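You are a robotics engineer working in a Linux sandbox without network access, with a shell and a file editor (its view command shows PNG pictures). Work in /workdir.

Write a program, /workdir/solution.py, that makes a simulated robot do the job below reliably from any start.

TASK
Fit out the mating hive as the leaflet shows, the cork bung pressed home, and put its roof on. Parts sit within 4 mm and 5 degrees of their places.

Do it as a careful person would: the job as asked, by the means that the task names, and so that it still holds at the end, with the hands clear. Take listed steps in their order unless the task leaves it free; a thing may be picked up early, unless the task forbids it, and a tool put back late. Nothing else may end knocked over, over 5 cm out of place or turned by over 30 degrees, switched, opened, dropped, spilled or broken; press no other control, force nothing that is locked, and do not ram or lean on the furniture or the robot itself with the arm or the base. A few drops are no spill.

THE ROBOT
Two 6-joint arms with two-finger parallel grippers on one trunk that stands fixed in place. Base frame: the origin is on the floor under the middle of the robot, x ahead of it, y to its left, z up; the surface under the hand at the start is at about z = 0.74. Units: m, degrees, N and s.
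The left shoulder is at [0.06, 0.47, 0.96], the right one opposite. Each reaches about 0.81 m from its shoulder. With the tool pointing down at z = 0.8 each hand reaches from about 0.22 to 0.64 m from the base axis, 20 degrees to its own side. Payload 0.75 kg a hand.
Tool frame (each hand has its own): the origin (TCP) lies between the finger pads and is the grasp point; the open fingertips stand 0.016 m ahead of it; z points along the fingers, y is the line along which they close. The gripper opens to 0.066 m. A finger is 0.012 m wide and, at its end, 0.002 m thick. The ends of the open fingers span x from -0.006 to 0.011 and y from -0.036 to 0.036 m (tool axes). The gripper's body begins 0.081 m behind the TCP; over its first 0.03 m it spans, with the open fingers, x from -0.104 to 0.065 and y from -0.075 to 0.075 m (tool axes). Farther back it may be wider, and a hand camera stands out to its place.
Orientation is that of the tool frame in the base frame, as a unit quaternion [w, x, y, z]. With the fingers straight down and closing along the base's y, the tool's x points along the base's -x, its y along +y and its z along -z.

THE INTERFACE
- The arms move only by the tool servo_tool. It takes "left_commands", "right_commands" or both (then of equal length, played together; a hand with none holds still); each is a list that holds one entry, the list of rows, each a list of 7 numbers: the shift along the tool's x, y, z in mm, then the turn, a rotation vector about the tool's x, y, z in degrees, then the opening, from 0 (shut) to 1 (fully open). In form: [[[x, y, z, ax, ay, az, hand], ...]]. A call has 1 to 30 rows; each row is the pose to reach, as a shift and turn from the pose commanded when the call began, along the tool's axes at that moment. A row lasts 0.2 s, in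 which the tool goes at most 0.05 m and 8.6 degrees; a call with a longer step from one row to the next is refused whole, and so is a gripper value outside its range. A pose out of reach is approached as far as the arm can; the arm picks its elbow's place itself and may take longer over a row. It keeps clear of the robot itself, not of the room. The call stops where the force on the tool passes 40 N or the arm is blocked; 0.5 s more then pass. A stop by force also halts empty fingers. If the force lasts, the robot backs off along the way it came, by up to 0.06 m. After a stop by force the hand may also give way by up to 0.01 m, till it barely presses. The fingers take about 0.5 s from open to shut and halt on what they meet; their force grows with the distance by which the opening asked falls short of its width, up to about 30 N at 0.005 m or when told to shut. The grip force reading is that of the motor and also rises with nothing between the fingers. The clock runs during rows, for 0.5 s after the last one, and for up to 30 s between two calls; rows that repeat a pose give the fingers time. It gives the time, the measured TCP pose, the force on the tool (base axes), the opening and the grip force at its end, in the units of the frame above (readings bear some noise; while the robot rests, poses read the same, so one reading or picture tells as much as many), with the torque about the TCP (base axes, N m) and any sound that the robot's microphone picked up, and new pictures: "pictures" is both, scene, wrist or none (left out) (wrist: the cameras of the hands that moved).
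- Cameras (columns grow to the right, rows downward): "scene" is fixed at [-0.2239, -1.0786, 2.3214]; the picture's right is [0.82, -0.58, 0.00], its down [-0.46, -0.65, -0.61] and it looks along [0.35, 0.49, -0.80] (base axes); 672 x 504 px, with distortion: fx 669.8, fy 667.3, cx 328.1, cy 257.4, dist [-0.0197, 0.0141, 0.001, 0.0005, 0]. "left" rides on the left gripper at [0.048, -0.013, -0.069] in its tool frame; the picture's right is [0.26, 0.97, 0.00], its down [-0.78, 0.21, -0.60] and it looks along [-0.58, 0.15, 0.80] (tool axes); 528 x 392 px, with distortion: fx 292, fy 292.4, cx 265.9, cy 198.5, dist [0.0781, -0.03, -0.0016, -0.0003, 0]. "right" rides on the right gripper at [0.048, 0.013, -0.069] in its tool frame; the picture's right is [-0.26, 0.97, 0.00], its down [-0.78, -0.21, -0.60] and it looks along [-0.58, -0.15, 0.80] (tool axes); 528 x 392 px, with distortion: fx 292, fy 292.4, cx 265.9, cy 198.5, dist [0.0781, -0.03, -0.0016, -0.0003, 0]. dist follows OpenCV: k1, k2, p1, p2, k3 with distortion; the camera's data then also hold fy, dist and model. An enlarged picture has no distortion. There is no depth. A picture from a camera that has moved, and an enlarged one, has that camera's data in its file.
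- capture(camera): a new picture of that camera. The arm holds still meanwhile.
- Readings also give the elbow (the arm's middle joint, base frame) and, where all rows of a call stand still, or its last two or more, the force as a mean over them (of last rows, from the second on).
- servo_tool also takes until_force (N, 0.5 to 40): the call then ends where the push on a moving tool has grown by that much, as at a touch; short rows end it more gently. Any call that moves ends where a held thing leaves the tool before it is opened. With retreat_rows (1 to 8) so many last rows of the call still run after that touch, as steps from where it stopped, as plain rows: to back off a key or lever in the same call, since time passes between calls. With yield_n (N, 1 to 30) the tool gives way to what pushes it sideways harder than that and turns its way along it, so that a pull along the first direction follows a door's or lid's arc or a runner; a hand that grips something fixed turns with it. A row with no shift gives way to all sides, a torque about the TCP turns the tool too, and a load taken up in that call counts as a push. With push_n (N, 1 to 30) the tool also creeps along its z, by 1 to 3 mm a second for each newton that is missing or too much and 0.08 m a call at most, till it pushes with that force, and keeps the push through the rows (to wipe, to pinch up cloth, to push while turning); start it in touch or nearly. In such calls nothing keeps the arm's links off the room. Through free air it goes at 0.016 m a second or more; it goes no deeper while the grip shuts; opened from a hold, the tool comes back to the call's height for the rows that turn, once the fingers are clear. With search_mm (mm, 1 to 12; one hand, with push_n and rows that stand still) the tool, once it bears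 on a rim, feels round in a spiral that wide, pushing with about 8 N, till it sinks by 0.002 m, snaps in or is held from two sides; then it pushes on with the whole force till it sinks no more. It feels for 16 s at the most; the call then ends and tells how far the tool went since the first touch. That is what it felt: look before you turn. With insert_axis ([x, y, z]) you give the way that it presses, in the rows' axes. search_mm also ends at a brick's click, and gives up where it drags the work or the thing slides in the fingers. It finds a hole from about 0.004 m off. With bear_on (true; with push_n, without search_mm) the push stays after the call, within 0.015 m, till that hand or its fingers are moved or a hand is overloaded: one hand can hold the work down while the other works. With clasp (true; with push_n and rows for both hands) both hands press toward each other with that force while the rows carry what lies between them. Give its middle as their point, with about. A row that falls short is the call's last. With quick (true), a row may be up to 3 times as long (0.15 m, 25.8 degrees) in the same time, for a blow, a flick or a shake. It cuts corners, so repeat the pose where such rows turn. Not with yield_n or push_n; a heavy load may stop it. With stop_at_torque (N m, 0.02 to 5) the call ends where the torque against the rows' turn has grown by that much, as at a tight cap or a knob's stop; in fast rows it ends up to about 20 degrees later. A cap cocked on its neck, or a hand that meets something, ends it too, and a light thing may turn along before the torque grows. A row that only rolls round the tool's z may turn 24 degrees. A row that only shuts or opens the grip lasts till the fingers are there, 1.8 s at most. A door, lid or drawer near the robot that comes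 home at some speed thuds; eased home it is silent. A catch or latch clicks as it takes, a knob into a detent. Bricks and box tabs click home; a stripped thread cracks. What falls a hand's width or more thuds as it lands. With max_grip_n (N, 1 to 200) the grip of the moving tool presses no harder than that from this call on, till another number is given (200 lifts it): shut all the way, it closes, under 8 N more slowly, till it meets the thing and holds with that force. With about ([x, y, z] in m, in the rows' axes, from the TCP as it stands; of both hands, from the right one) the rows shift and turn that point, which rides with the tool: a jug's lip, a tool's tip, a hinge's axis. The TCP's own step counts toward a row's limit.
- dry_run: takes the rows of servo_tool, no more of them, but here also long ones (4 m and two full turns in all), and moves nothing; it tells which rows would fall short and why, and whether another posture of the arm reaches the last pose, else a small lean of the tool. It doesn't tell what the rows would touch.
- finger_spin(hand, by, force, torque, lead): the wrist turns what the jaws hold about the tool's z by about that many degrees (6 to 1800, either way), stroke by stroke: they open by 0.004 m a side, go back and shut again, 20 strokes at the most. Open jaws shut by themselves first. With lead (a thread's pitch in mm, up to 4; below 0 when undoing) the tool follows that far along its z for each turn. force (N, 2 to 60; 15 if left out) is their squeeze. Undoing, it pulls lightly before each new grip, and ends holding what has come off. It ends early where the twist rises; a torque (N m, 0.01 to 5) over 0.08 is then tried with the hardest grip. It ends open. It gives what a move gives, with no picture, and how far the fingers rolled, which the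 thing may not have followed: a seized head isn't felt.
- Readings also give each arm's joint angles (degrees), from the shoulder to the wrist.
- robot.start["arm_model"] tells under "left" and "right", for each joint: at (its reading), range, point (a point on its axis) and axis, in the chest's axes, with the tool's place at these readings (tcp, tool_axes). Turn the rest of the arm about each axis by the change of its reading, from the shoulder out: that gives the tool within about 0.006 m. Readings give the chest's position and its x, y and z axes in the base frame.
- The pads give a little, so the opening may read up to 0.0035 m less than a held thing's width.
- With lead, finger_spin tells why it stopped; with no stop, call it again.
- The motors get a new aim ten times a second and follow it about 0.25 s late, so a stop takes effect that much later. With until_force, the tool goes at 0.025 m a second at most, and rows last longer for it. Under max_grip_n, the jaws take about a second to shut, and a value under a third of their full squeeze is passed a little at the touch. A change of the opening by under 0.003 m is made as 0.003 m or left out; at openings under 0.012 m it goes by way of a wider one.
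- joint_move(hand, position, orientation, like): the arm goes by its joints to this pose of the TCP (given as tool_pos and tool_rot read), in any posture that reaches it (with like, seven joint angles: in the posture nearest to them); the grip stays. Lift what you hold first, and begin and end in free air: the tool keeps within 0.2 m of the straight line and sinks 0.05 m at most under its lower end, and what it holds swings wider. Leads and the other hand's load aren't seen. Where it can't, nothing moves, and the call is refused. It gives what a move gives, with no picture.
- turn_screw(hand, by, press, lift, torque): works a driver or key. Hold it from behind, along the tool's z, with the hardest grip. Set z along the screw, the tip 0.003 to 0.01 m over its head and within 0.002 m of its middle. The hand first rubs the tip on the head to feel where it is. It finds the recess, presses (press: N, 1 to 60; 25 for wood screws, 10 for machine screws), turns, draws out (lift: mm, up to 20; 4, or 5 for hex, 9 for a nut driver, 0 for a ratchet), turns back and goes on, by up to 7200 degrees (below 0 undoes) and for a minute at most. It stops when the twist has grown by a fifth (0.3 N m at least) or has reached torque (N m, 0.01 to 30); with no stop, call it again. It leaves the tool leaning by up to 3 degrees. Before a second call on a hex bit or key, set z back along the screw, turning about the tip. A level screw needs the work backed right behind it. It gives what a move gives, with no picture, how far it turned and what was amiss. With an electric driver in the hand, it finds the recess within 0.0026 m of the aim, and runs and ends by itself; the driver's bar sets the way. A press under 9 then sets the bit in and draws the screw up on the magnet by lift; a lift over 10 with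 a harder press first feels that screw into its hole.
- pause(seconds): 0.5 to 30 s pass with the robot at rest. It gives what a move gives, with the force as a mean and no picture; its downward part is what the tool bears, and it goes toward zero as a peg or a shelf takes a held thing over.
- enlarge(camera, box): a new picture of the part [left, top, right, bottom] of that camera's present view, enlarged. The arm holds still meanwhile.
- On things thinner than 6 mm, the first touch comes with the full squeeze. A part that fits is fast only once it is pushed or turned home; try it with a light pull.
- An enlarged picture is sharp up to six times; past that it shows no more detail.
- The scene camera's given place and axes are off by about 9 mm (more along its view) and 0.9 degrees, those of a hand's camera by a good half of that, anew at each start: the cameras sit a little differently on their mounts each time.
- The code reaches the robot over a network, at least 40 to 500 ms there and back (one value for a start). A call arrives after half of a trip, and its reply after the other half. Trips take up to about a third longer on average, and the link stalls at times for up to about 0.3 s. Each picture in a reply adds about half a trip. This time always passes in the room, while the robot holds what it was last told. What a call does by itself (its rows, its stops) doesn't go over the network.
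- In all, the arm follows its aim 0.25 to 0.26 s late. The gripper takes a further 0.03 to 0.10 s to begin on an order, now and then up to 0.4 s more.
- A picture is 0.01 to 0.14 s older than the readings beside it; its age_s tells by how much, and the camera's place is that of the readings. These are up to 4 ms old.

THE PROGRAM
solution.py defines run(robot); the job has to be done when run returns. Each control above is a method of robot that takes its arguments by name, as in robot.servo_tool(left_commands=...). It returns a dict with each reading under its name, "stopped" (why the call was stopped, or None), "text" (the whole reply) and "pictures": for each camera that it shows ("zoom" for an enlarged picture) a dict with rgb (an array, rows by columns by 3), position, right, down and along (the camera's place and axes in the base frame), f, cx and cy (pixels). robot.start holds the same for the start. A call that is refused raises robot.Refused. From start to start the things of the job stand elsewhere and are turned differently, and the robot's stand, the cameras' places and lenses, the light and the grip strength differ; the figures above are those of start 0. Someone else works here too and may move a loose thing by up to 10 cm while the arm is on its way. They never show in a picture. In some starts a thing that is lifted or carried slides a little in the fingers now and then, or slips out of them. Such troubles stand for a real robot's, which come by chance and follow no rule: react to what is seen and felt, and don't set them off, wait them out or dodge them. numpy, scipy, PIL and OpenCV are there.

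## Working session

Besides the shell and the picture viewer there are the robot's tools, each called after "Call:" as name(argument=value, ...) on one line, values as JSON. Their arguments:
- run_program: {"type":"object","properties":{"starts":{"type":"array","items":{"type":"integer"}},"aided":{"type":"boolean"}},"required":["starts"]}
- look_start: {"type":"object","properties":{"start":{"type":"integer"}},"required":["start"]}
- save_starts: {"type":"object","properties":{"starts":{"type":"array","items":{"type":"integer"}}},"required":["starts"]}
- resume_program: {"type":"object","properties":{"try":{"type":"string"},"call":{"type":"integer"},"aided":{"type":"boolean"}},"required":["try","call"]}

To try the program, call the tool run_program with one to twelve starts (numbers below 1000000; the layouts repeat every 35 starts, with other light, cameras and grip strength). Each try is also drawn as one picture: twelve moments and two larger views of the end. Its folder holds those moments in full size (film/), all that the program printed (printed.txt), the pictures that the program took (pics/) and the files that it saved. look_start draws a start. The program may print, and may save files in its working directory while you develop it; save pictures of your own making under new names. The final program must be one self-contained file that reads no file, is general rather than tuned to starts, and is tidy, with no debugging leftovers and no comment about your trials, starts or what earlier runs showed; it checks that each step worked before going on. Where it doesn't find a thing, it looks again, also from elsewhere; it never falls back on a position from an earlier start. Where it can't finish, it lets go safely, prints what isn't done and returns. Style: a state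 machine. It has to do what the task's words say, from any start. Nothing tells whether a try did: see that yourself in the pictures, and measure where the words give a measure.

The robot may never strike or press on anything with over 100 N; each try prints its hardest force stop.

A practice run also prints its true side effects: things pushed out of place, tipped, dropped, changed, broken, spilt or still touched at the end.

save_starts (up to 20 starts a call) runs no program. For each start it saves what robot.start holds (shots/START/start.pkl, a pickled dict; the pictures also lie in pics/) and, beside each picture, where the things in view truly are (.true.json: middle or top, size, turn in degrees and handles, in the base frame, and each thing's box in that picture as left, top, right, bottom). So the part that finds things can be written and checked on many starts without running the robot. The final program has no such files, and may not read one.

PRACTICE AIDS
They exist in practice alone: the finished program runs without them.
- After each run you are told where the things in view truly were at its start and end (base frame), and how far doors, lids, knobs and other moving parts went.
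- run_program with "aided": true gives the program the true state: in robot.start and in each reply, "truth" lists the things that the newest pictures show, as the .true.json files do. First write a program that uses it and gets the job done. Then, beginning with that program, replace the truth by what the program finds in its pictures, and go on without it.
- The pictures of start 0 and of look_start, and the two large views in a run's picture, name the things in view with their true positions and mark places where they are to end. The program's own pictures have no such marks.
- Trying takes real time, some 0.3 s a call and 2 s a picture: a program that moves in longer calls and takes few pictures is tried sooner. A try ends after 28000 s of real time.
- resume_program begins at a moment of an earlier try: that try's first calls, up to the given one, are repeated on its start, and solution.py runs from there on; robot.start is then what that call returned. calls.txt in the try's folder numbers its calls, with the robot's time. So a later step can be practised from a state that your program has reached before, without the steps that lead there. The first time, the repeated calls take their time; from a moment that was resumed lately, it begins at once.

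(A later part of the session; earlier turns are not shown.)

```bash
cd /workdir && wc -l src/* dev/*.py
```

```text
   220 src/a_geometry.py
   124 src/b_parts.py
   220 src/c_vision.py
   133 src/d_belief.py
   294 src/e_arm.py
   242 src/f_cell.py
   216 src/g_plan.py
   169 src/h_find.py
   303 src/j_job.py
    21 dev/aided.py
    30 dev/bench.py
    16 dev/bench2.py
    11 dev/c1.py
    23 dev/c10.py
    11 dev/c11.py
     6 dev/c12.py
    20 dev/c13.py
    19 dev/c14.py
    15 dev/c2.py
     9 dev/c3.py
    13 dev/c4.py
    24 dev/c5.py
    27 dev/c6.py
    14 dev/c7.py
    47 dev/c8.py
    15 dev/c9.py
    10 dev/e1.py
     6 dev/e2.py
    16 dev/e3.py
    28 dev/e4.py
    54 dev/e5.py
     5 dev/ed.py
    31 dev/fake.py
    75 dev/geo.py
  1921 dev/hive.py
   105 dev/hooks.py
    22 dev/kin.py
    19 dev/kin2.py
    43 dev/lib0.py
    31 dev/offline.py
     7 dev/study1.py
     9 dev/study2.py
    16 dev/study3.py
    12 dev/study4.py
    34 dev/t_find.py
    37 dev/t_find2.py
     7 dev/t_find3.py
    16 dev/t_fingers.py
    26 dev/t_tones.py
     6 dev/truth.py
    17 dev/util.py
   177 dev/vis.py
    15 dev/x_collect.py
  4987 total
```

```bash
cd /workdir && cat src/a_geometry.py src/b_parts.py
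```

```text
"""Fit out the mating hive.

Every part is a small solid model that is found, and then followed, by matching its edges in the
pictures. One Kalman filter holds the poses of the parts together with the errors of the arms and
cameras. A state machine takes the leaflet's steps in order and looks at the result of each.
Lengths are in millimetres and angles in degrees, except in twists (exp6, log6), which use radians.
"""
from collections import namedtuple
from contextlib import suppress
from functools import lru_cache

import cv2
import numpy as np
from scipy.spatial import ConvexHull, cKDTree
from scipy.spatial.transform import Rotation

BENCH = 740.0
EYE4 = np.eye(4)
norm = np.linalg.norm

# How paints differ from the bench's wood in brightness, in red over green and in green over blue.
TINTS = {'wood': (0.15, -0.02, 0), 'green': (-0.25, -0.39, -0.07), 'zinc': (0.2, -0.23, -0.24), 'red': (-0.35, 0.07, -0.17),
         'white': (0.03, -0.17, -0.17), 'yellow': (0.03, -0.07, 0.45), 'orange': (-0.05, 0.27, 0.24)}


# ------------------------------------------------------------------------------------------ poses

def pose(position=(0, 0, 0), rotation=np.eye(3)):
    T = np.eye(4)
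    T[:3, :3], T[:3, 3] = rotation, position
    return T


def shift(x=0.0, y=0.0, z=0.0):
    p = np.stack(np.broadcast_arrays(x, y, z), -1)
    T = np.tile(EYE4, p.shape[:-1] + (1, 1))
    T[..., :3, 3] = p
    return T


def turn(axis, angle):
    a = np.radians(angle)
    i, j = {'x': (1, 2), 'y': (2, 0), 'z': (0, 1)}[axis]
    T = np.tile(EYE4, np.shape(a) + (1, 1))
    T[..., i, i] = T[..., j, j] = np.cos(a)
    T[..., j, i], T[..., i, j] = np.sin(a), -np.sin(a)
    return T


def inv(T):
    out = T.copy()
    out[..., :3, :3] = R = np.swapaxes(T[..., :3, :3], -1, -2)
    out[..., :3, 3:] = -R @ T[..., :3, 3:]
    return out


def apply(T, points):
    return np.asarray(points) @ np.swapaxes(T[..., :3, :3], -1, -2) + T[..., None, :3, 3]


def exp6(twist):
    return pose(twist[:3], Rotation.from_rotvec(twist[3:]).as_matrix())


def log6(T):
    return np.r_[T[:3, 3], Rotation.from_matrix(T[:3, :3]).as_rotvec()]


def adjoint(T):
    R = T[:3, :3]
    return np.block([[R, np.cross(T[:3, 3], R.T).T], [np.zeros((3, 3)), R]])


def apart(A, B):
    """Distance and angle between two poses."""
    twist = log6(inv(A) @ B)
    return norm(twist[:3]), np.degrees(norm(twist[3:]))


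def between(A, B, shares):
    twist = log6(inv(A) @ B)
    return np.array([A @ exp6(twist * share) for share in shares])


def spread(length, angle):
    """Covariance of a twist from standard deviations (one for all axes, or one for each)."""
    return np.diag(np.r_[np.ones(3) * length, np.ones(3) * np.radians(angle)] ** 2)


def grid(*axes):
    return [a.ravel() for a in np.meshgrid(*axes, indexing='ij')]


# ----------------------------------------------------------------------------------------- solids

def cuboid(x0, x1, y0, y1, z0, z1):
    return np.stack(grid((x0, x1), (y0, y1), (z0, z1)), 1).astype(float)


def circle(radius, z, x=0.0, y=0.0):
    a = np.arange(24) * np.pi / 12
    return np.c_[x + radius * np.cos(a), y + radius * np.sin(a), np.full(24, z)]


def lathe(*radii_and_heights):
    return np.vstack([circle(r, z) for r, z in radii_and_heights])


def prism(outline, axis, *levels):
    return np.vstack([np.insert(np.array(outline, float), axis, level, axis=1) for level in levels])


class Shape:
    """A union of convex solids, each given as (corners, paint), and closed marks as (points, normal).

    It keeps sample points along those edges that can show in a picture. A 'plain' solid shows none,
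    a 'black' one only its outline."""

    def __init__(self, solids, marks=(), gap=2.5):
        hulls = [ConvexHull(corners) for corners, _ in solids]
        planes = [np.unique(hull.equations.round(5), axis=0) for hull in hulls]
        self.solids, self.marks, self.planes = solids, marks, np.vstack(planes)
        self.first = np.cumsum([0] + [len(p) for p in planes[:-1]])
        self.corners = np.vstack([corners for corners, _ in solids])
        self.low, self.high = self.corners.min(0), self.corners.max(0)
        self.middle, self.radius = (self.low + self.high) / 2, norm(self.high - self.low) / 2
        edges = []
        for k, hull in enumerate(hulls):
            normal = hull.equations[:, :3]
            for f, (triangle, neighbours) in enumerate(zip(hull.simplices, hull.neighbors)):
                edges += [(*hull.points[np.delete(triangle, m)].ravel(), *normal[f], *normal[g], k)
                          for m, g in enumerate(neighbours) if g > f and normal[f] @ normal[g] < 0.9999]
        for points, normal in marks:
            edges += [(*a, *b, *normal, *normal, -1) for a, b in zip(points, np.roll(points, 1, axis=0))]
        edges = np.array(edges)
        count = np.maximum(1, np.round(norm(edges[:, 3:6] - edges[:, :3], axis=1) / gap)).astype(int)
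        share = np.concatenate([(np.arange(n) + 0.5) / n for n in count])
        edges, count = np.repeat(edges, count, axis=0), np.repeat(count, count)
        run, n1, n2, solid = edges[:, 3:6] - edges[:, :3], edges[:, 6:9], edges[:, 9:12], edges[:, 12].astype(int)
        points = edges[:, :3] + share[:, None] * run
        paint = np.array([name for _, name in solids] + ['mark'])

        def neighbour(side):
            depth = self.depths(points + 0.15 * side)
            depth[solid >= 0, solid[solid >= 0]] = 1
            return depth.min(1) < 0, paint[depth.argmin(1)] == paint[solid]

        (covered, _), (in1, like1), (in2, like2) = neighbour(n1 + n2), neighbour(n1 - n2), neighbour(n2 - n1)
        seam = ~covered & (in1 & like1 | in2 & like2)
        keep = ((solid < 0) | ~(seam | in1 & in2)) & (paint[solid] != 'plain')
        self.points, self.n1, self.n2 = points[keep], n1[keep], n2[keep]
        self.tangents = (run / norm(run, axis=1, keepdims=True))[keep]
        self.lengths = (norm(run, axis=1) / count)[keep]
        self.rounded = (((n1 * n2).sum(1) > 0.94) & (solid >= 0) | (paint[solid] == 'black'))[keep]
        cell = min(14.0, self.radius / 4)
        self.probes = points[np.unique(np.round(points / cell), axis=0, return_index=True)[1]]

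    def spots(self):
        """For each paint of known colour, a dozen points inside the solids that bear it."""
        inside = {}
        for corners, paint in self.solids:
            inside.setdefault(paint, []).extend((corners + corners.mean(0)) / 2)
        return {paint: np.array(points)[np.linspace(0, len(points) - 1, 12).astype(int)]
                for paint, points in inside.items() if paint in TINTS}

    def depths(self, points):
        return np.maximum.reduceat(points @ self.planes[:, :3].T + self.planes[:, 3], self.first, axis=1)

    def distance(self, points, limit):
        """A lower bound of the points' distances from the shape; good up to the limit."""
        out = norm(np.maximum(np.maximum(self.low - points, points - self.high), 0), axis=-1)
        near = out < limit
        close = points[near]
        if len(close):
            inner = np.concatenate([self.depths(close[i:i + 4000]).min(1) for i in range(0, len(close), 4000)])
            out[near] = np.where(out[near] > 0, np.maximum(inner, out[near]), inner)
        return out

    def hides(self, points, eyes):
        """Whether the shape stands between each point and its eye."""
        ray = eyes - points
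        length = norm(ray, axis=1, keepdims=True)
        ray = ray / length
        along = np.clip(((self.middle - points) * ray).sum(1, keepdims=True), 0, length)
        out = norm(points + along * ray - self.middle, axis=1) < self.radius
        if out.any():
            slope = ray[out] @ self.planes[:, :3].T
            slope[np.abs(slope) < 1e-9] = 1e-9
            cut = -(points[out] @ self.planes[:, :3].T + self.planes[:, 3] + 0.1) / slope
            enter = np.maximum.reduceat(np.where(slope < 0, cut, 0.3), self.first, axis=1)
            leave = np.minimum.reduceat(np.where(slope > 0, cut, length[out]), self.first, axis=1)
            out[out] = (np.maximum(enter, 0.3) < leave).any(1)
        return out

    def showing(self, eye):
        """Indices of the edge samples that show from the eye."""
        front1, front2 = (((eye - self.points) * n).sum(1) > 0 for n in (self.n1, self.n2))
        index = np.flatnonzero(np.where(self.rounded, front1 ^ front2, front1 | front2))
        return index[~self.hides(self.points[index], eye)]


def hidden(points, eyes, bodies):
    """Whether any of the bodies, given as (shape, pose), stands between each point and its eye."""
    out = np.zeros(len(points), bool)
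    for shape, T in bodies:
        back = inv(T)
        out |= shape.hides(apply(back, points), apply(back, eyes))
    return out


def clearance(points, radii, bodies, limit=30.0):
    """For each set of balls (the last axis but one) its least distance from the bodies, up to the limit."""
    out = np.full(points.shape[:-2], limit)
    flat = points.reshape(-1, 3)
    low, high, reach = flat.min(0), flat.max(0), limit + np.max(radii)
    for shape, T in bodies:
        middle = apply(T, shape.middle)[0]
        if norm(middle - np.clip(middle, low, high)) < shape.radius + reach:
            out = np.minimum(out, (shape.distance(apply(inv(T), points), limit + radii) - radii).min(-1))
    return out


# ------------------------------------------------------------------------------------------ parts

UP, FRONT = (0, 0, 1), (0, -1, 0)
PINCH = shift(2.8, 0, 12)           # where the fingertips hold a thing, in the tool's frame
DOWN = turn('y', 180)               # the tool points down and closes along y
HALF_TURN, ROUND = turn('z', [0, 180]), turn('z', np.arange(0, 360, 15))
BAR_TOP = 123.4                     # of a frame that hangs in the box or in the stand
STAND_SLOTS, STAND_GATES = (75, 25, -25, -75), (110, 12.5)

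Grip = namedtuple('Grip', 'tool width cost leeway', defaults=(0.0,))
Kind = namedtuple('Kind', 'shape symmetry grips rests gates berths falls', defaults=(EYE4[None], (), (EYE4,), (), (), ()))


def grips(point, heading, width, leans, cost=0.0, upright=0, cants=(0,)):
    """Tool poses that pinch a point across the heading, leaning about the line of closing, or canted against it."""
    return [Grip(shift(*point) @ turn('z', heading) @ turn('y', lean) @ turn('x', cant) @ DOWN @ flip @ inv(PINCH), width,
                 cost + ((lean - upright) / 30) ** 2 + abs(cant) / 2) for lean in leans for cant in cants for flip in HALF_TURN]


def notched_rails(notches, end, foot):
    """The two rails, in the box and in the stand, whose notches take the frames' bars."""
    cuts = [-end] + sorted(x + side * 8.9 for x in notches for side in (-1, 1)) + [end]
    solids = []
    for side in (-1, 1):
        solids.append((cuboid(-end, end, side * 57.5, side * 65.6, foot, 111.6), 'wood'))
        for a, b in zip(cuts[::2], cuts[1::2]):
            tooth = [(a, 111.6), (b, 111.6), (b, 122), (b - 2.6 * (b < end), 124.5), (a + 2.6 * (a > -end), 124.5), (a, 122)]
            solids.append((prism(tooth, 1, side * 57.5, side * 65.6), 'wood'))
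    return solids


def box_shape():
    solids = notched_rails((-79, -45, -11, 23), 104.2, 12) + [
        (cuboid(-108, 108, -99.5, 69.5, 0, 12), 'green'), (cuboid(35, 39, -57.5, 57.5, 70, 91.3), 'wood'),
        (cuboid(39, 96, -57.5, 57.5, 70, 77), 'wood')]
    for s in (-1, 1):
        solids += [(cuboid(-108, 108, s * 65.6, s * 69.5, 12, 130.5), 'green'),
                   (cuboid(s * 104.2, s * 108, -65.6, 65.6, 12, 130.5), 'green'),
                   (cuboid(s * 96, s * 104.2, -57.5, 57.5, 12, 124.5), 'wood'),
                   (cuboid(-45 + s * 25.8, -45 + s * 31, -77, -69.5, 12, 70), 'rail'),
                   (cuboid(-45 + s * 20, -45 + s * 25.8, -77, -73.5, 12, 62), 'rail')]
        guide = [(23 + s * 2.4, 12), (23 + s * 7.4, 12), (23 + s * 7.4, 108), (23 + s * 2.4, 101)]
        solids += [(prism(guide, 1, side * 52.1, side * 57.5), 'wood') for side in (-1, 1)]
    label = prism([(22.5, 46), (68.5, 46), (68.5, 92), (22.5, 92)], 1, -69.5)
    return Shape(solids, [(label, FRONT)], 4)


def stand_shape():
    solids = notched_rails(STAND_SLOTS, 100, 94.3) + [(cuboid(-100, 100, -69.3, 69.3, 0, 7.7), 'wood')]
    for s in (-1, 1):
        solids.append((cuboid(-100, 100, s * 65.6, s * 69.5, 94.3, 124.5), 'wood'))
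        solids += [(cuboid(end * 85.2, end * 100, s * 58.2, s * 69.3, 7.7, 94.3), 'wood') for end in (-1, 1)]
    return Shape(solids, gap=4)


def feeder_shape():
    a = np.radians(np.arange(0, 91, 18))
    corner = np.c_[23.3 + 3.7 * np.cos(a), 52.3 + 3.7 * np.sin(a)]
    solids = [(cuboid(-24.1, 24.1, -53.1, 53.1, 0, 4), 'white'), (cuboid(-24.1, 24.1, -1.9, 1.9, 4, 44), 'white')]
    for s in (-1, 1):
        end = np.vstack([corner[1:], corner[1:] * (-1, 1)]) * (1, s)
        solids += [(cuboid(s * 24.1, s * 27, -53.4, 53.4, 2, 44), 'white'), (prism(end, 2, 2, 44), 'white')]
    return Shape(solids)


def frame_shape():
    solids = [(cuboid(-7.9, 7.9, -64.3, 64.3, -11.2, 0), 'wood'), (cuboid(-5.6, 5.6, -48.7, 48.7, -100.3, -94.9), 'wood'),
              (cuboid(-1, 1, -43.3, 43.3, -94.9, -11.2), 'wax')]
    return Shape(solids + [(cuboid(-5.6, 5.6, s * 43.3, s * 48.7, -94.9, -11.2), 'wood') for s in (-1, 1)])


def catalogue():
    leans = (-45, -35, -24, -12, 0, 12, 24, 35, 45)
    one_way = (0, 12, 24, 35, 45, 55)
    bar = [grip for y in (0, -25, 25) for grip in grips((0, y, -4), 90, 15.8, leans, abs(y) / 40)]
    walls = [(x, 63.5 * s, 0) for x in (-62, -28, 6, 48, 75) for s in (-1, 1)] + [(102 * s, y, 90) for y in (-35, 0, 35) for s in (-1, 1)]
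    wall = [grip for x, y, heading in walls for grip in grips((x, y, 118), heading, 12, (-45, -24, 0, 24, 45))]
    slots = [('stand', shift(x, 0, BAR_TOP), STAND_GATES) for x in STAND_SLOTS]
    plate = [(-22, 0), (22, 0), (24.9, 3), (24.9, 84), (-24.9, 84), (-24.9, 3)]
    return {
        'box': Kind(box_shape(), grips=wall),
        'stand': Kind(stand_shape()),
        'block': Kind(Shape([(cuboid(-40, 40, -50, 50, 0, 4.5), 'wood'), (cuboid(-40, 40, 0, 50, 4.5, 35), 'wood'),
                             (cuboid(-40, 40, -42, -32.6, 4.5, 35), 'wood'), (cuboid(-40, 40, -27.4, -18, 4.5, 35), 'wood')],
                            [(circle(8.4, 35, 0, 25), UP)])),
        'feeder': Kind(feeder_shape(), HALF_TURN,
                       grips((0, 0, 35), 0, 3.8, leans) + grips((0, 0, 33), 90, 54, leans, 0.5), gates=(47.5,)),
        'float': Kind(Shape([(lathe((21, 0), (22, 1), (22, 7), (21, 8)), 'wood'), (lathe((7, 8), (7, 34), (5, 36)), 'wood')]),
                      ROUND, grips((0, 0, 26), 0, 14, one_way), gates=(40,)),
        'excluder': Kind(Shape([(cuboid(-7.9, 7.9, -64.3, 64.3, -11.2, 0), 'red'), (cuboid(-1.5, 1.5, -56, 56, -109, -11.2), 'steel')]),
                         HALF_TURN, bar, (), (110, 93.5, 18.5), slots),
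        'frame': Kind(frame_shape(), HALF_TURN, bar, (), (107.5, 18.5), slots),
        'slide': Kind(Shape([(prism(plate, 1, -2.6, 0), 'yellow'), (cuboid(-7.7, 7.7, -25, -2.6, 67, 83), 'yellow')], gap=2),
                      grips=grips((0, -15, 75), 90, 15.6, (-65, -55, -45, -35, -24, -12, -4), upright=-20)
                      + grips((0, -3, 66), 90, 49.8, (25, 35, 45, 55), 0.5, 35)
                      + grips((0, -3, 62), 90, 49.8, (70, 90, 110), 0.5, 75, (0, -10, 10, -20, 20)),
                      rests=(turn('x', 71.5), turn('x', -90)), falls=(turn('x', 41),), gates=(117, 56.5),
                      berths=[('block', shift(0, -30, 4.5) @ flip @ shift(y=1.3), (30.5,)) for flip in HALF_TURN]),
        'crown board': Kind(Shape([(cuboid(-103, 103, -64.5, 64.5, 0, 6), 'wood'), (cuboid(-7.3, 7.3, -20.8, 20.8, 6, 23.5), 'red')],
                                  [(circle(11.6, 6, 67.5), UP), (circle(7.6, 6, -62), UP)]),
                            grips=grips((0, 0, 15), 90, 14.6, leans) + grips((0, 0, 15), 0, 42, leans, 0.6), gates=(6,),
                            berths=[('stand', shift(x, 0, 124.5) @ turn('z', a), ()) for x in (-40, 0, 40) for a in (60, 90, 120)]),
        'cork': Kind(Shape([(lathe((10.5, 0), (11.5, 6)), 'plain'), (lathe((15, 6), (15, 20), (13, 22)), 'wood')], gap=2),
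                     ROUND, grips((0, 0, 14.5), 0, 30, one_way), gates=(6,)),
        'cage': Kind(Shape([(lathe((6.8, 0), (6.8, 50)), 'orange'), (lathe((10.9, 50), (10.9, 65), (8.9, 67)), 'orange')], gap=2),
                     ROUND, grips((0, 0, 58.5), 0, 21.8, one_way), rests=(EYE4, turn('x', 85.3)), gates=(50,),
                     berths=[('block', shift(0, 25, 4.5), (30.5,))]),
        'roof': Kind(Shape([(cuboid(-120.5, 120.5, -81.8, 81.8, 37, 41.5), 'zinc'), (cuboid(-118, 118, -78, 78, 0, 37), 'skirt'),
                            (cuboid(-28.8, 28.8, -6.9, 6.9, 41.5, 62), 'red')], gap=4), HALF_TURN,
                     grips((0, 0, 52), 0, 13.8, leans) + grips((0, 0, 52), 90, 57.6, leans, 1.0), gates=(36, 16)),
    }


# The leaflet's steps: each part, what it goes into, and where. The box has the feeder at +x and its entrance at -y.
STEPS = [('feeder', 'box', shift(67.5, 0, 77.3)),
         ('float', 'feeder', shift(0, -27.6, 4.1)), ('float', 'feeder', shift(0, 27.6, 4.1)),
         ('excluder', 'box', shift(23, 0, BAR_TOP)),
         ('frame', 'box', shift(-11, 0, BAR_TOP)), ('frame', 'box', shift(-45, 0, BAR_TOP)), ('frame', 'box', shift(-79, 0, BAR_TOP)),
         ('slide', 'box', shift(-45, -70.2, 13.5)),
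         ('crown board', 'box', shift(0, 0, 124.6)),
         ('cork', 'crown board', shift(67.5, 0, 0)), ('cage', 'crown board', shift(-62, 0, -44)),
         ('roof', 'box', shift(0, 0, 115))]
```

```bash
cd /workdir && cat src/c_vision.py src/d_belief.py
```

```text
# ----------------------------------------------------------------------------------------- vision

Match = namedtuple('Match', 'pose score evidence information pull')
Outline = namedtuple('Outline', 'pixels normals lengths scale jacobian')


class View:
    """One picture, free of distortion. Poses given to it are in its camera's frame."""

    def __init__(self, rgb, focal=1.0, centre=(0, 0)):
        self.rgb, self.focal, self.centre = rgb, focal, np.array(centre)
        self.size = np.array(rgb.shape[1::-1])
        log = np.log(cv2.GaussianBlur(rgb.astype(np.float32), (0, 0), 0.8) + 25)
        self.tones = np.dstack([log.mean(2), 1.2 * (log[..., 0] - log[..., 1]), 0.8 * (log[..., 1] - log[..., 2])])
        soft = cv2.GaussianBlur(self.tones, (0, 0), 0.8)
        self.slopes = cv2.Sobel(soft, -1, 1, 0) / 8, cv2.Sobel(soft, -1, 0, 1) / 8
        self.faint = 0.004 + 1.5 * float(np.median(norm(np.dstack(self.slopes), axis=2)))
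        self._half = self._bins = None

    @classmethod
    def of(cls, picture):
        rgb, f, cx, cy = picture['rgb'], picture['f'], picture['cx'], picture['cy']
        if 'dist' in picture:
            lens, ideal = (np.array([[f, 0, cx], [0, fy, cy], [0, 0, 1]]) for fy in (picture['fy'], f))
            maps = cv2.initUndistortRectifyMap(lens, np.array(picture['dist'], float), None, ideal, rgb.shape[1::-1], cv2.CV_32FC1)
            rgb = cv2.remap(rgb, *maps, cv2.INTER_CUBIC, borderMode=cv2.BORDER_REPLICATE)
        return cls(rgb, f, (cx, cy))

    def half(self):
        if self._half is None:
            w, h = self.size // 2
            small = cv2.resize(self.rgb[:2 * h, :2 * w].astype(np.float32), (w, h), interpolation=cv2.INTER_AREA)
            self._half = View(small, self.focal / 2, (self.centre - 0.5) / 2)
        return self._half

    def wood(self):
        """The tones of the bench."""
        tones = self.tones[::4, ::4].reshape(-1, 3)
        woody = (np.abs(tones[:, 1:] - (0.23, 0.26)) < (0.15, 0.11)).all(1)
        return np.median(tones[woody] if woody.mean() > 0.05 else tones, axis=0)

    def painted(self, points, paint):
        """How well the picture bears out a paint at these points; above 0.1 it does. Glare tells nothing against it."""
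        uv = self.pixels(points)[None]
        like = likeness(self.read(self.tones, uv) - self.wood(), paint) + 0.27 * (paint == 'wood')
        return np.maximum(like, np.where(self.read(self.rgb, uv).max(2) > 248, 0.25, -1)).mean()

    def pixels(self, points):
        return self.centre + self.focal * points[..., :2] / np.maximum(points[..., 2:], 1)

    def shows(self, points, border=3):
        uv = self.pixels(points)
        return (points[..., 2] > 20) & (uv > border).all(-1) & (uv < self.size - 1 - border).all(-1)

    @staticmethod
    def read(image, uv):
        uv = uv.astype(np.float32)
        return cv2.remap(image, uv[..., 0], uv[..., 1], cv2.INTER_LINEAR, borderMode=cv2.BORDER_REPLICATE)

    def edginess(self, across, along):
        """Near 1 on a clear edge of the wanted direction, about 0 on texture, below 0 on one that crosses it."""
        across, along = norm(across, axis=-1), norm(along, axis=-1)
        return (across - along) / (np.hypot(across, along) + self.faint)

    def bins(self):
        if self._bins is None:
            gx, gy = self.slopes
            turns = [(float(np.cos(a)), float(np.sin(a))) for a in np.arange(8) * np.pi / 8]
            self._bins = [cv2.GaussianBlur(self.edginess(c * gx + s * gy, c * gy - s * gx), (0, 0), 0.6) for c, s in turns]
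        return self._bins

    def samples(self, shape, M, bodies):
        index = shape.showing(inv(M)[:3, 3])
        points = apply(M, shape.points[index])
        inside = self.shows(points)
        return index[inside][~hidden(points[inside], np.zeros(3), bodies)]

    def outline(self, shape, M, index):
        """The samples in the picture, and how far each moves across its edge for a twist of the shape."""
        points, run = apply(M, shape.points[index]), shape.tangents[index] @ M[:3, :3].T
        depth = np.maximum(points[:, 2:], 1)
        flat = run[:, :2] - points[:, :2] * run[:, 2:] / depth
        stretch, scale = norm(flat, axis=1) + 1e-9, self.focal / depth[:, 0]
        normals = np.c_[-flat[:, 1], flat[:, 0]] / stretch[:, None]
        push = np.c_[normals, -(normals * points[:, :2] / depth).sum(1)] @ M[:3, :3] * scale[:, None]
        return Outline(self.pixels(points), normals, stretch * scale * shape.lengths[index], scale,
                       np.c_[push, np.cross(shape.points[index], push)])

    def nearest_edges(self, line, width, low, high):
        """For each sample, the offset along its normal of the likeliest edge between the bounds, and how clear that is."""
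        steps = np.arange(-int(2 * width) - 3, int(2 * width) + 4)
        across = line.pixels[:, None] + steps[:, None] * line.normals[:, None]
        along = (line.normals[:, ::-1] * (1, -1))[:, None]
        profile = sum(self.read(self.tones, across + k * along) for k in (-1.5, 0, 1.5)) / 3
        slope = norm(profile[:, 2:] - profile[:, :-2], axis=2) / 2
        mid = slope[:, 1:-1]
        clear = ((mid >= slope[:, 2:]) & (mid > slope[:, :-2])) * mid / (mid + 2 * self.faint)
        clear *= (steps[2:-2] > low[:, None]) & (steps[2:-2] < high[:, None])
        best, row = (clear * np.exp(-0.5 * (steps[2:-2] / width) ** 2)).argmax(1), np.arange(len(mid))
        a, b, c = (slope[row, best + k] for k in range(3))
        return steps[best + 2] + np.clip(0.5 * (a - c) / (a - 2 * b + c - 1e-9), -0.5, 0.5), clear[row, best]

    def support(self, line):
        """The picture's edginess at each sample."""
        slack = np.maximum(0.5, 0.25 * line.scale)[:, None, None] * np.array([-1, 0, 1])[:, None]
        gx, gy = (self.read(g, line.pixels[:, None] + slack * line.normals[:, None]) for g in self.slopes)
        c, s = line.normals.T[..., None, None]
        return self.edginess(c * gx + s * gy, c * gy - s * gx).max(1)

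    def refine(self, shape, M, expected, covariance, bodies, widths):
        """Pull the shape onto the picture's edges, held back by what is known of its pose."""
        prior = np.linalg.inv(covariance)
        for k, width in enumerate(widths):
            if k % 3 == 0:
                index = self.samples(shape, M, bodies)
                if len(index) < 10:
                    return None
            line = self.outline(shape, M, index)
            width = max(width, 0.45 * np.median(line.scale))
            lengths, low, high = claims(line)
            offset, clear = self.nearest_edges(line, width, low - 0.3 * width, high + 0.3 * width)
            trust = clear * lengths / np.maximum(12, 10 * line.scale) / (0.1 + (0.15 * line.scale) ** 2)
            J, drift, step = line.jacobian, log6(inv(expected) @ M), np.zeros(6)
            for _ in range(4):
                weight = trust / (1 + (2 * (offset - J @ step) / width) ** 2) ** 2
                information, pull = J.T @ (J * weight[:, None]), J.T @ (weight * offset)
                step = np.linalg.solve(information + prior, pull - prior @ drift)
            M = M @ exp6(step)
        line = self.outline(shape, M, index)
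        lengths, support = claims(line)[0], self.support(line)
        return Match(M, np.average(support, weights=lengths), lengths @ (support - 0.25), information, pull - information @ step)

    def sweep(self, line, reach):
        """The outline's mean edginess for every shift of up to reach pixels."""
        size = 2 * reach + 1
        every = slice(None, None, 1 + len(line.pixels) // 240)
        direction = np.round(np.arctan2(line.normals[every, 1], line.normals[every, 0]) * 8 / np.pi).astype(int) % 8
        corner = np.round(line.pixels[every]).astype(int)
        padded = [cv2.copyMakeBorder(b, reach, reach, reach, reach, cv2.BORDER_CONSTANT) for b in self.bins()]
        total = np.zeros((size, size), np.float32)
        for k, (u, v), length in zip(direction, corner, line.lengths[every].tolist()):
            total += length * padded[k][v:v + size, u:u + size]
        return total / line.lengths[every].sum()

    def match(self, shape, M, covariance, bodies):
        """The best match of a shape that is expected at M with this covariance, or None.

        Shifts across the picture are swept; the two widest of the other directions are sampled."""
        index = self.samples(shape, M, bodies)
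        if len(index) < 10:
            return None
        middle = shape.points[index].mean(0)
        x, y, z = apply(M, middle)[0]
        lens = self.focal / z * np.array([[1, 0, -x / z], [0, 1, -y / z]]) @ M[:3, :3]
        lens = np.c_[lens, np.cross(middle, lens)]
        blur = lens @ covariance @ lens.T + np.eye(2)
        root = square_root(covariance - covariance @ lens.T @ np.linalg.solve(blur, lens @ covariance))
        line = self.outline(shape, M, index)
        _, sizes, modes = np.linalg.svd(line.jacobian @ root / np.sqrt(len(index)), False)
        reach, view, coarse = 3 * np.sqrt(np.linalg.eigvalsh(blur)[1]), self, 1
        while max(reach, 5 * sizes[0]) > 25 * coarse and shape.radius * view.focal > 60 * z:
            view, coarse = view.half(), 2 * coarse
        n = int(min(reach / coarse, 120)) + 1
        moves = coarse * np.stack(grid(*[np.arange(-n, n + 1)] * 2)[::-1], 1)
        costs, starts = moves @ np.linalg.inv(blur), []
        counts = np.minimum(sizes[:2] / coarse * 1.2, (7, 3)).astype(int)
        for draw in np.stack(grid(*[np.arange(-c, c + 1) * 2.6 / (c + 0.5) for c in counts]), 1):
            trial = M @ exp6(root @ modes[:2].T @ draw)
            inside = index[view.shows(apply(trial, shape.points[index]), 0)]
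            if 2 * len(inside) > len(index):
                merit = view.sweep(view.outline(shape, trial, inside), n)
                merit = merit - 0.005 * ((costs * moves).sum(1).reshape(merit.shape) + draw @ draw)
                starts += [(merit.flat[k], trial @ exp6(covariance @ lens.T @ costs[k])) for k in peaks(merit, 2)]
        starts.sort(key=lambda start: -start[0])
        widths = np.geomspace(np.clip(min(sizes[0], max(sizes[2], coarse)) + 1.5 * coarse, 2.5, 9), 1.5, 6)
        found = [self.refine(shape, start, M, covariance, bodies, widths) for _, start in starts[:4]]
        found = [m._replace(evidence=m.evidence / claims(line)[0].sum()) for m in found if m]
        return max(found, key=lambda m: m.evidence - 0.004 * surprise(M, m.pose, covariance), default=None)


def likeness(tint, paint):
    """How much more a colour, given as its difference from the bench's, is like the paint than the bench is."""
    own = np.array(TINTS[paint], np.float32)
    scale = np.float32([0.35, 1, 1]) / np.float32(0.11 + 0.2 * norm(own[1:]))
    like, bench = (np.exp(-0.5 * ((scale * (colour - own)) ** 2).sum(-1)) for colour in (tint, 0))
    return (like - bench) * (0.4 if paint == 'wood' else 1)


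def claims(line):
    """Edges that run side by side compete for what the picture shows.

    For each sample: its share of its length, and how far its claim reaches to either side."""
    near = cKDTree(line.pixels).query(line.pixels, min(14, len(line.pixels)))[1]
    offsets, normals = line.pixels[near] - line.pixels[:, None], line.normals[:, None]
    across, along = (offsets * normals).sum(2), (offsets * normals[..., ::-1] * (1, -1)).sum(2)
    reach = (line.lengths[near] + line.lengths[:, None]) / 2
    overlap = np.clip(reach - np.abs(along), 0, np.minimum(line.lengths[near], line.lengths[:, None])) / line.lengths[:, None]
    overlap *= np.abs((line.normals[near] * normals).sum(2)) > 0.9
    crowd = (overlap * np.exp(-0.5 * (across / 1.8) ** 2)).sum(1)
    low, high = (np.where((overlap > 0.25) & (side * across > 1), np.abs(across), 99).min(1) * side / 2 for side in (-1, 1))
    return line.lengths / np.maximum(crowd, 1), low, high


def square_root(covariance):
    values, vectors = np.linalg.eigh(covariance)
    return vectors * np.sqrt(np.maximum(values, 0))


def peaks(image, count):
    """Flat indices of the highest local maxima."""
    image = image.astype(np.float32)
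    tops = np.flatnonzero(image >= cv2.dilate(image, np.ones((5, 5), np.uint8)))
    return tops[np.argsort(-image.ravel()[tops])[:count]]


def surprise(expected, found, covariance):
    twist = log6(inv(expected) @ found)
    return twist @ np.linalg.solve(covariance, twist)


# ----------------------------------------------------------------------------------------- belief

class Belief:
    """A Kalman filter over small corrections to a tree of poses."""
    SIZE = 200

    def __init__(self):
        self.covariance, self.nodes = np.zeros((self.SIZE, self.SIZE)), []

    def enrol(self, node, covariance):
        start = self.nodes[-1].slot.stop if self.nodes else 0
        node.belief, node.slot = self, slice(start, start + len(covariance))
        self.covariance[node.slot, node.slot] = covariance
        self.nodes.append(node)

    def correct(self, node, camera, match, noise):
        """Take in a match of the node as the camera sees it, which bears this further noise."""
        J, P, total = node.seen_from(camera)[1], self.covariance, np.zeros(self.SIZE)
        gain = P @ J.T @ np.linalg.inv(np.eye(6) + match.information @ (J @ P @ J.T + noise))
        for _ in range(3):
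            off = log6(inv(camera.pose @ match.pose) @ node.pose) - J @ total
            step = gain @ (match.pull - match.information @ off) - total
            total += step
            for each in self.nodes:
                each.nudge(step[each.slot])
        P -= gain @ match.information @ J @ P
        P[:] = (P + P.T) / 2


class Node:
    """A pose relative to a parent node, or to the base frame."""

    def __init__(self, belief, parent, local, covariance):
        self.parent, self.local = parent, local
        belief.enrol(self, covariance)

    @property
    def pose(self):
        return self.parent.pose @ self.local if self.parent else self.local

    def sensitivity(self):
        return np.eye(6)

    def nudge(self, step):
        self.local = self.local @ exp6(step)

    def jacobian(self):
        J = adjoint(inv(self.local)) @ self.parent.jacobian() if self.parent else np.zeros((6, Belief.SIZE))
        J[:, self.slot] += self.sensitivity()
        return J

    def seen_from(self, other):
        """This pose in the other node's frame, with its Jacobian."""
        if other is None:
            return self.pose, self.jacobian()
        M = inv(other.pose) @ self.pose
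        return M, self.jacobian() - adjoint(inv(M)) @ other.jacobian()

    def doubt(self, other):
        J = self.seen_from(other)[1]
        return J @ self.belief.covariance @ J.T

    def loosen(self, covariance, keep=1.0):
        P = self.belief.covariance
        P[self.slot] *= keep
        P[:, self.slot] *= keep
        P[self.slot, self.slot] += covariance


def spread_in(frame, length, angle):
    """Like spread, with the deviations along and about the axes of a frame other than the twist's own."""
    return adjoint(frame) @ spread(length, angle) @ adjoint(frame).T


class Site(namedtuple('Site', 'base local gates')):
    """A place for a thing, in another thing or else in the base frame.

    The gates are the heights over it at which the thing, on its way down, enters something narrow."""

    @property
    def pose(self):
        return self.base.pose @ self.local if self.base else self.local

    @property
    def bases(self):
        return [self.base] + self.base.bases if self.base else []

    @property
    def rise(self):
        return max(self.gates, default=20) + 12


class Thing(Node):
    def __init__(self, belief, name, kind):
        super().__init__(belief, None, EYE4, np.zeros((6, 6)))
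        self.name, self.kind, self.shape = name, kind, kind.shape
        self.site = self.holder = None

    @property
    def known(self):
        return bool(self.holder or self.site and (not self.site.base or self.site.base.known))

    @property
    def bases(self):
        """What the thing rests in, what that rests in, and so on."""
        return self.site.bases if self.site else []

    @property
    def whereabouts(self):
        return self.site._replace(local=self.local) if self.site else Site(None, self.pose, ())

    def play(self, size):
        """Covariance of a slip in the fingers, or of a push where the thing rests, of about this size."""
        if self.holder:
            return spread_in(inv(self.local) @ PINCH, size * np.array([1, 0.2, 1]), size * np.array([0.4, 1.5, 0.4]))
        lift = min(size, 5) * (0.6 if self.site.base or self.pose[2, 2] < 0.99 else 0.05)
        return spread_in(pose(rotation=self.pose[:3, :3].T), (size, size, lift), (lift, lift, size))

    def rest(self, site, size):
        self.site, self.holder = site, None
        self.parent, self.local = site.base, site.local
        self.loosen(self.play(size), keep=0)

    def forget(self):
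        self.local = self.pose
        self.site = self.holder = self.parent = None

    def hold(self, arm, grip):
        self.site, self.holder = None, arm
        self.parent, self.local = arm.tool, inv(grip.tool)
        self.loosen(self.play(1.5), keep=0)
```

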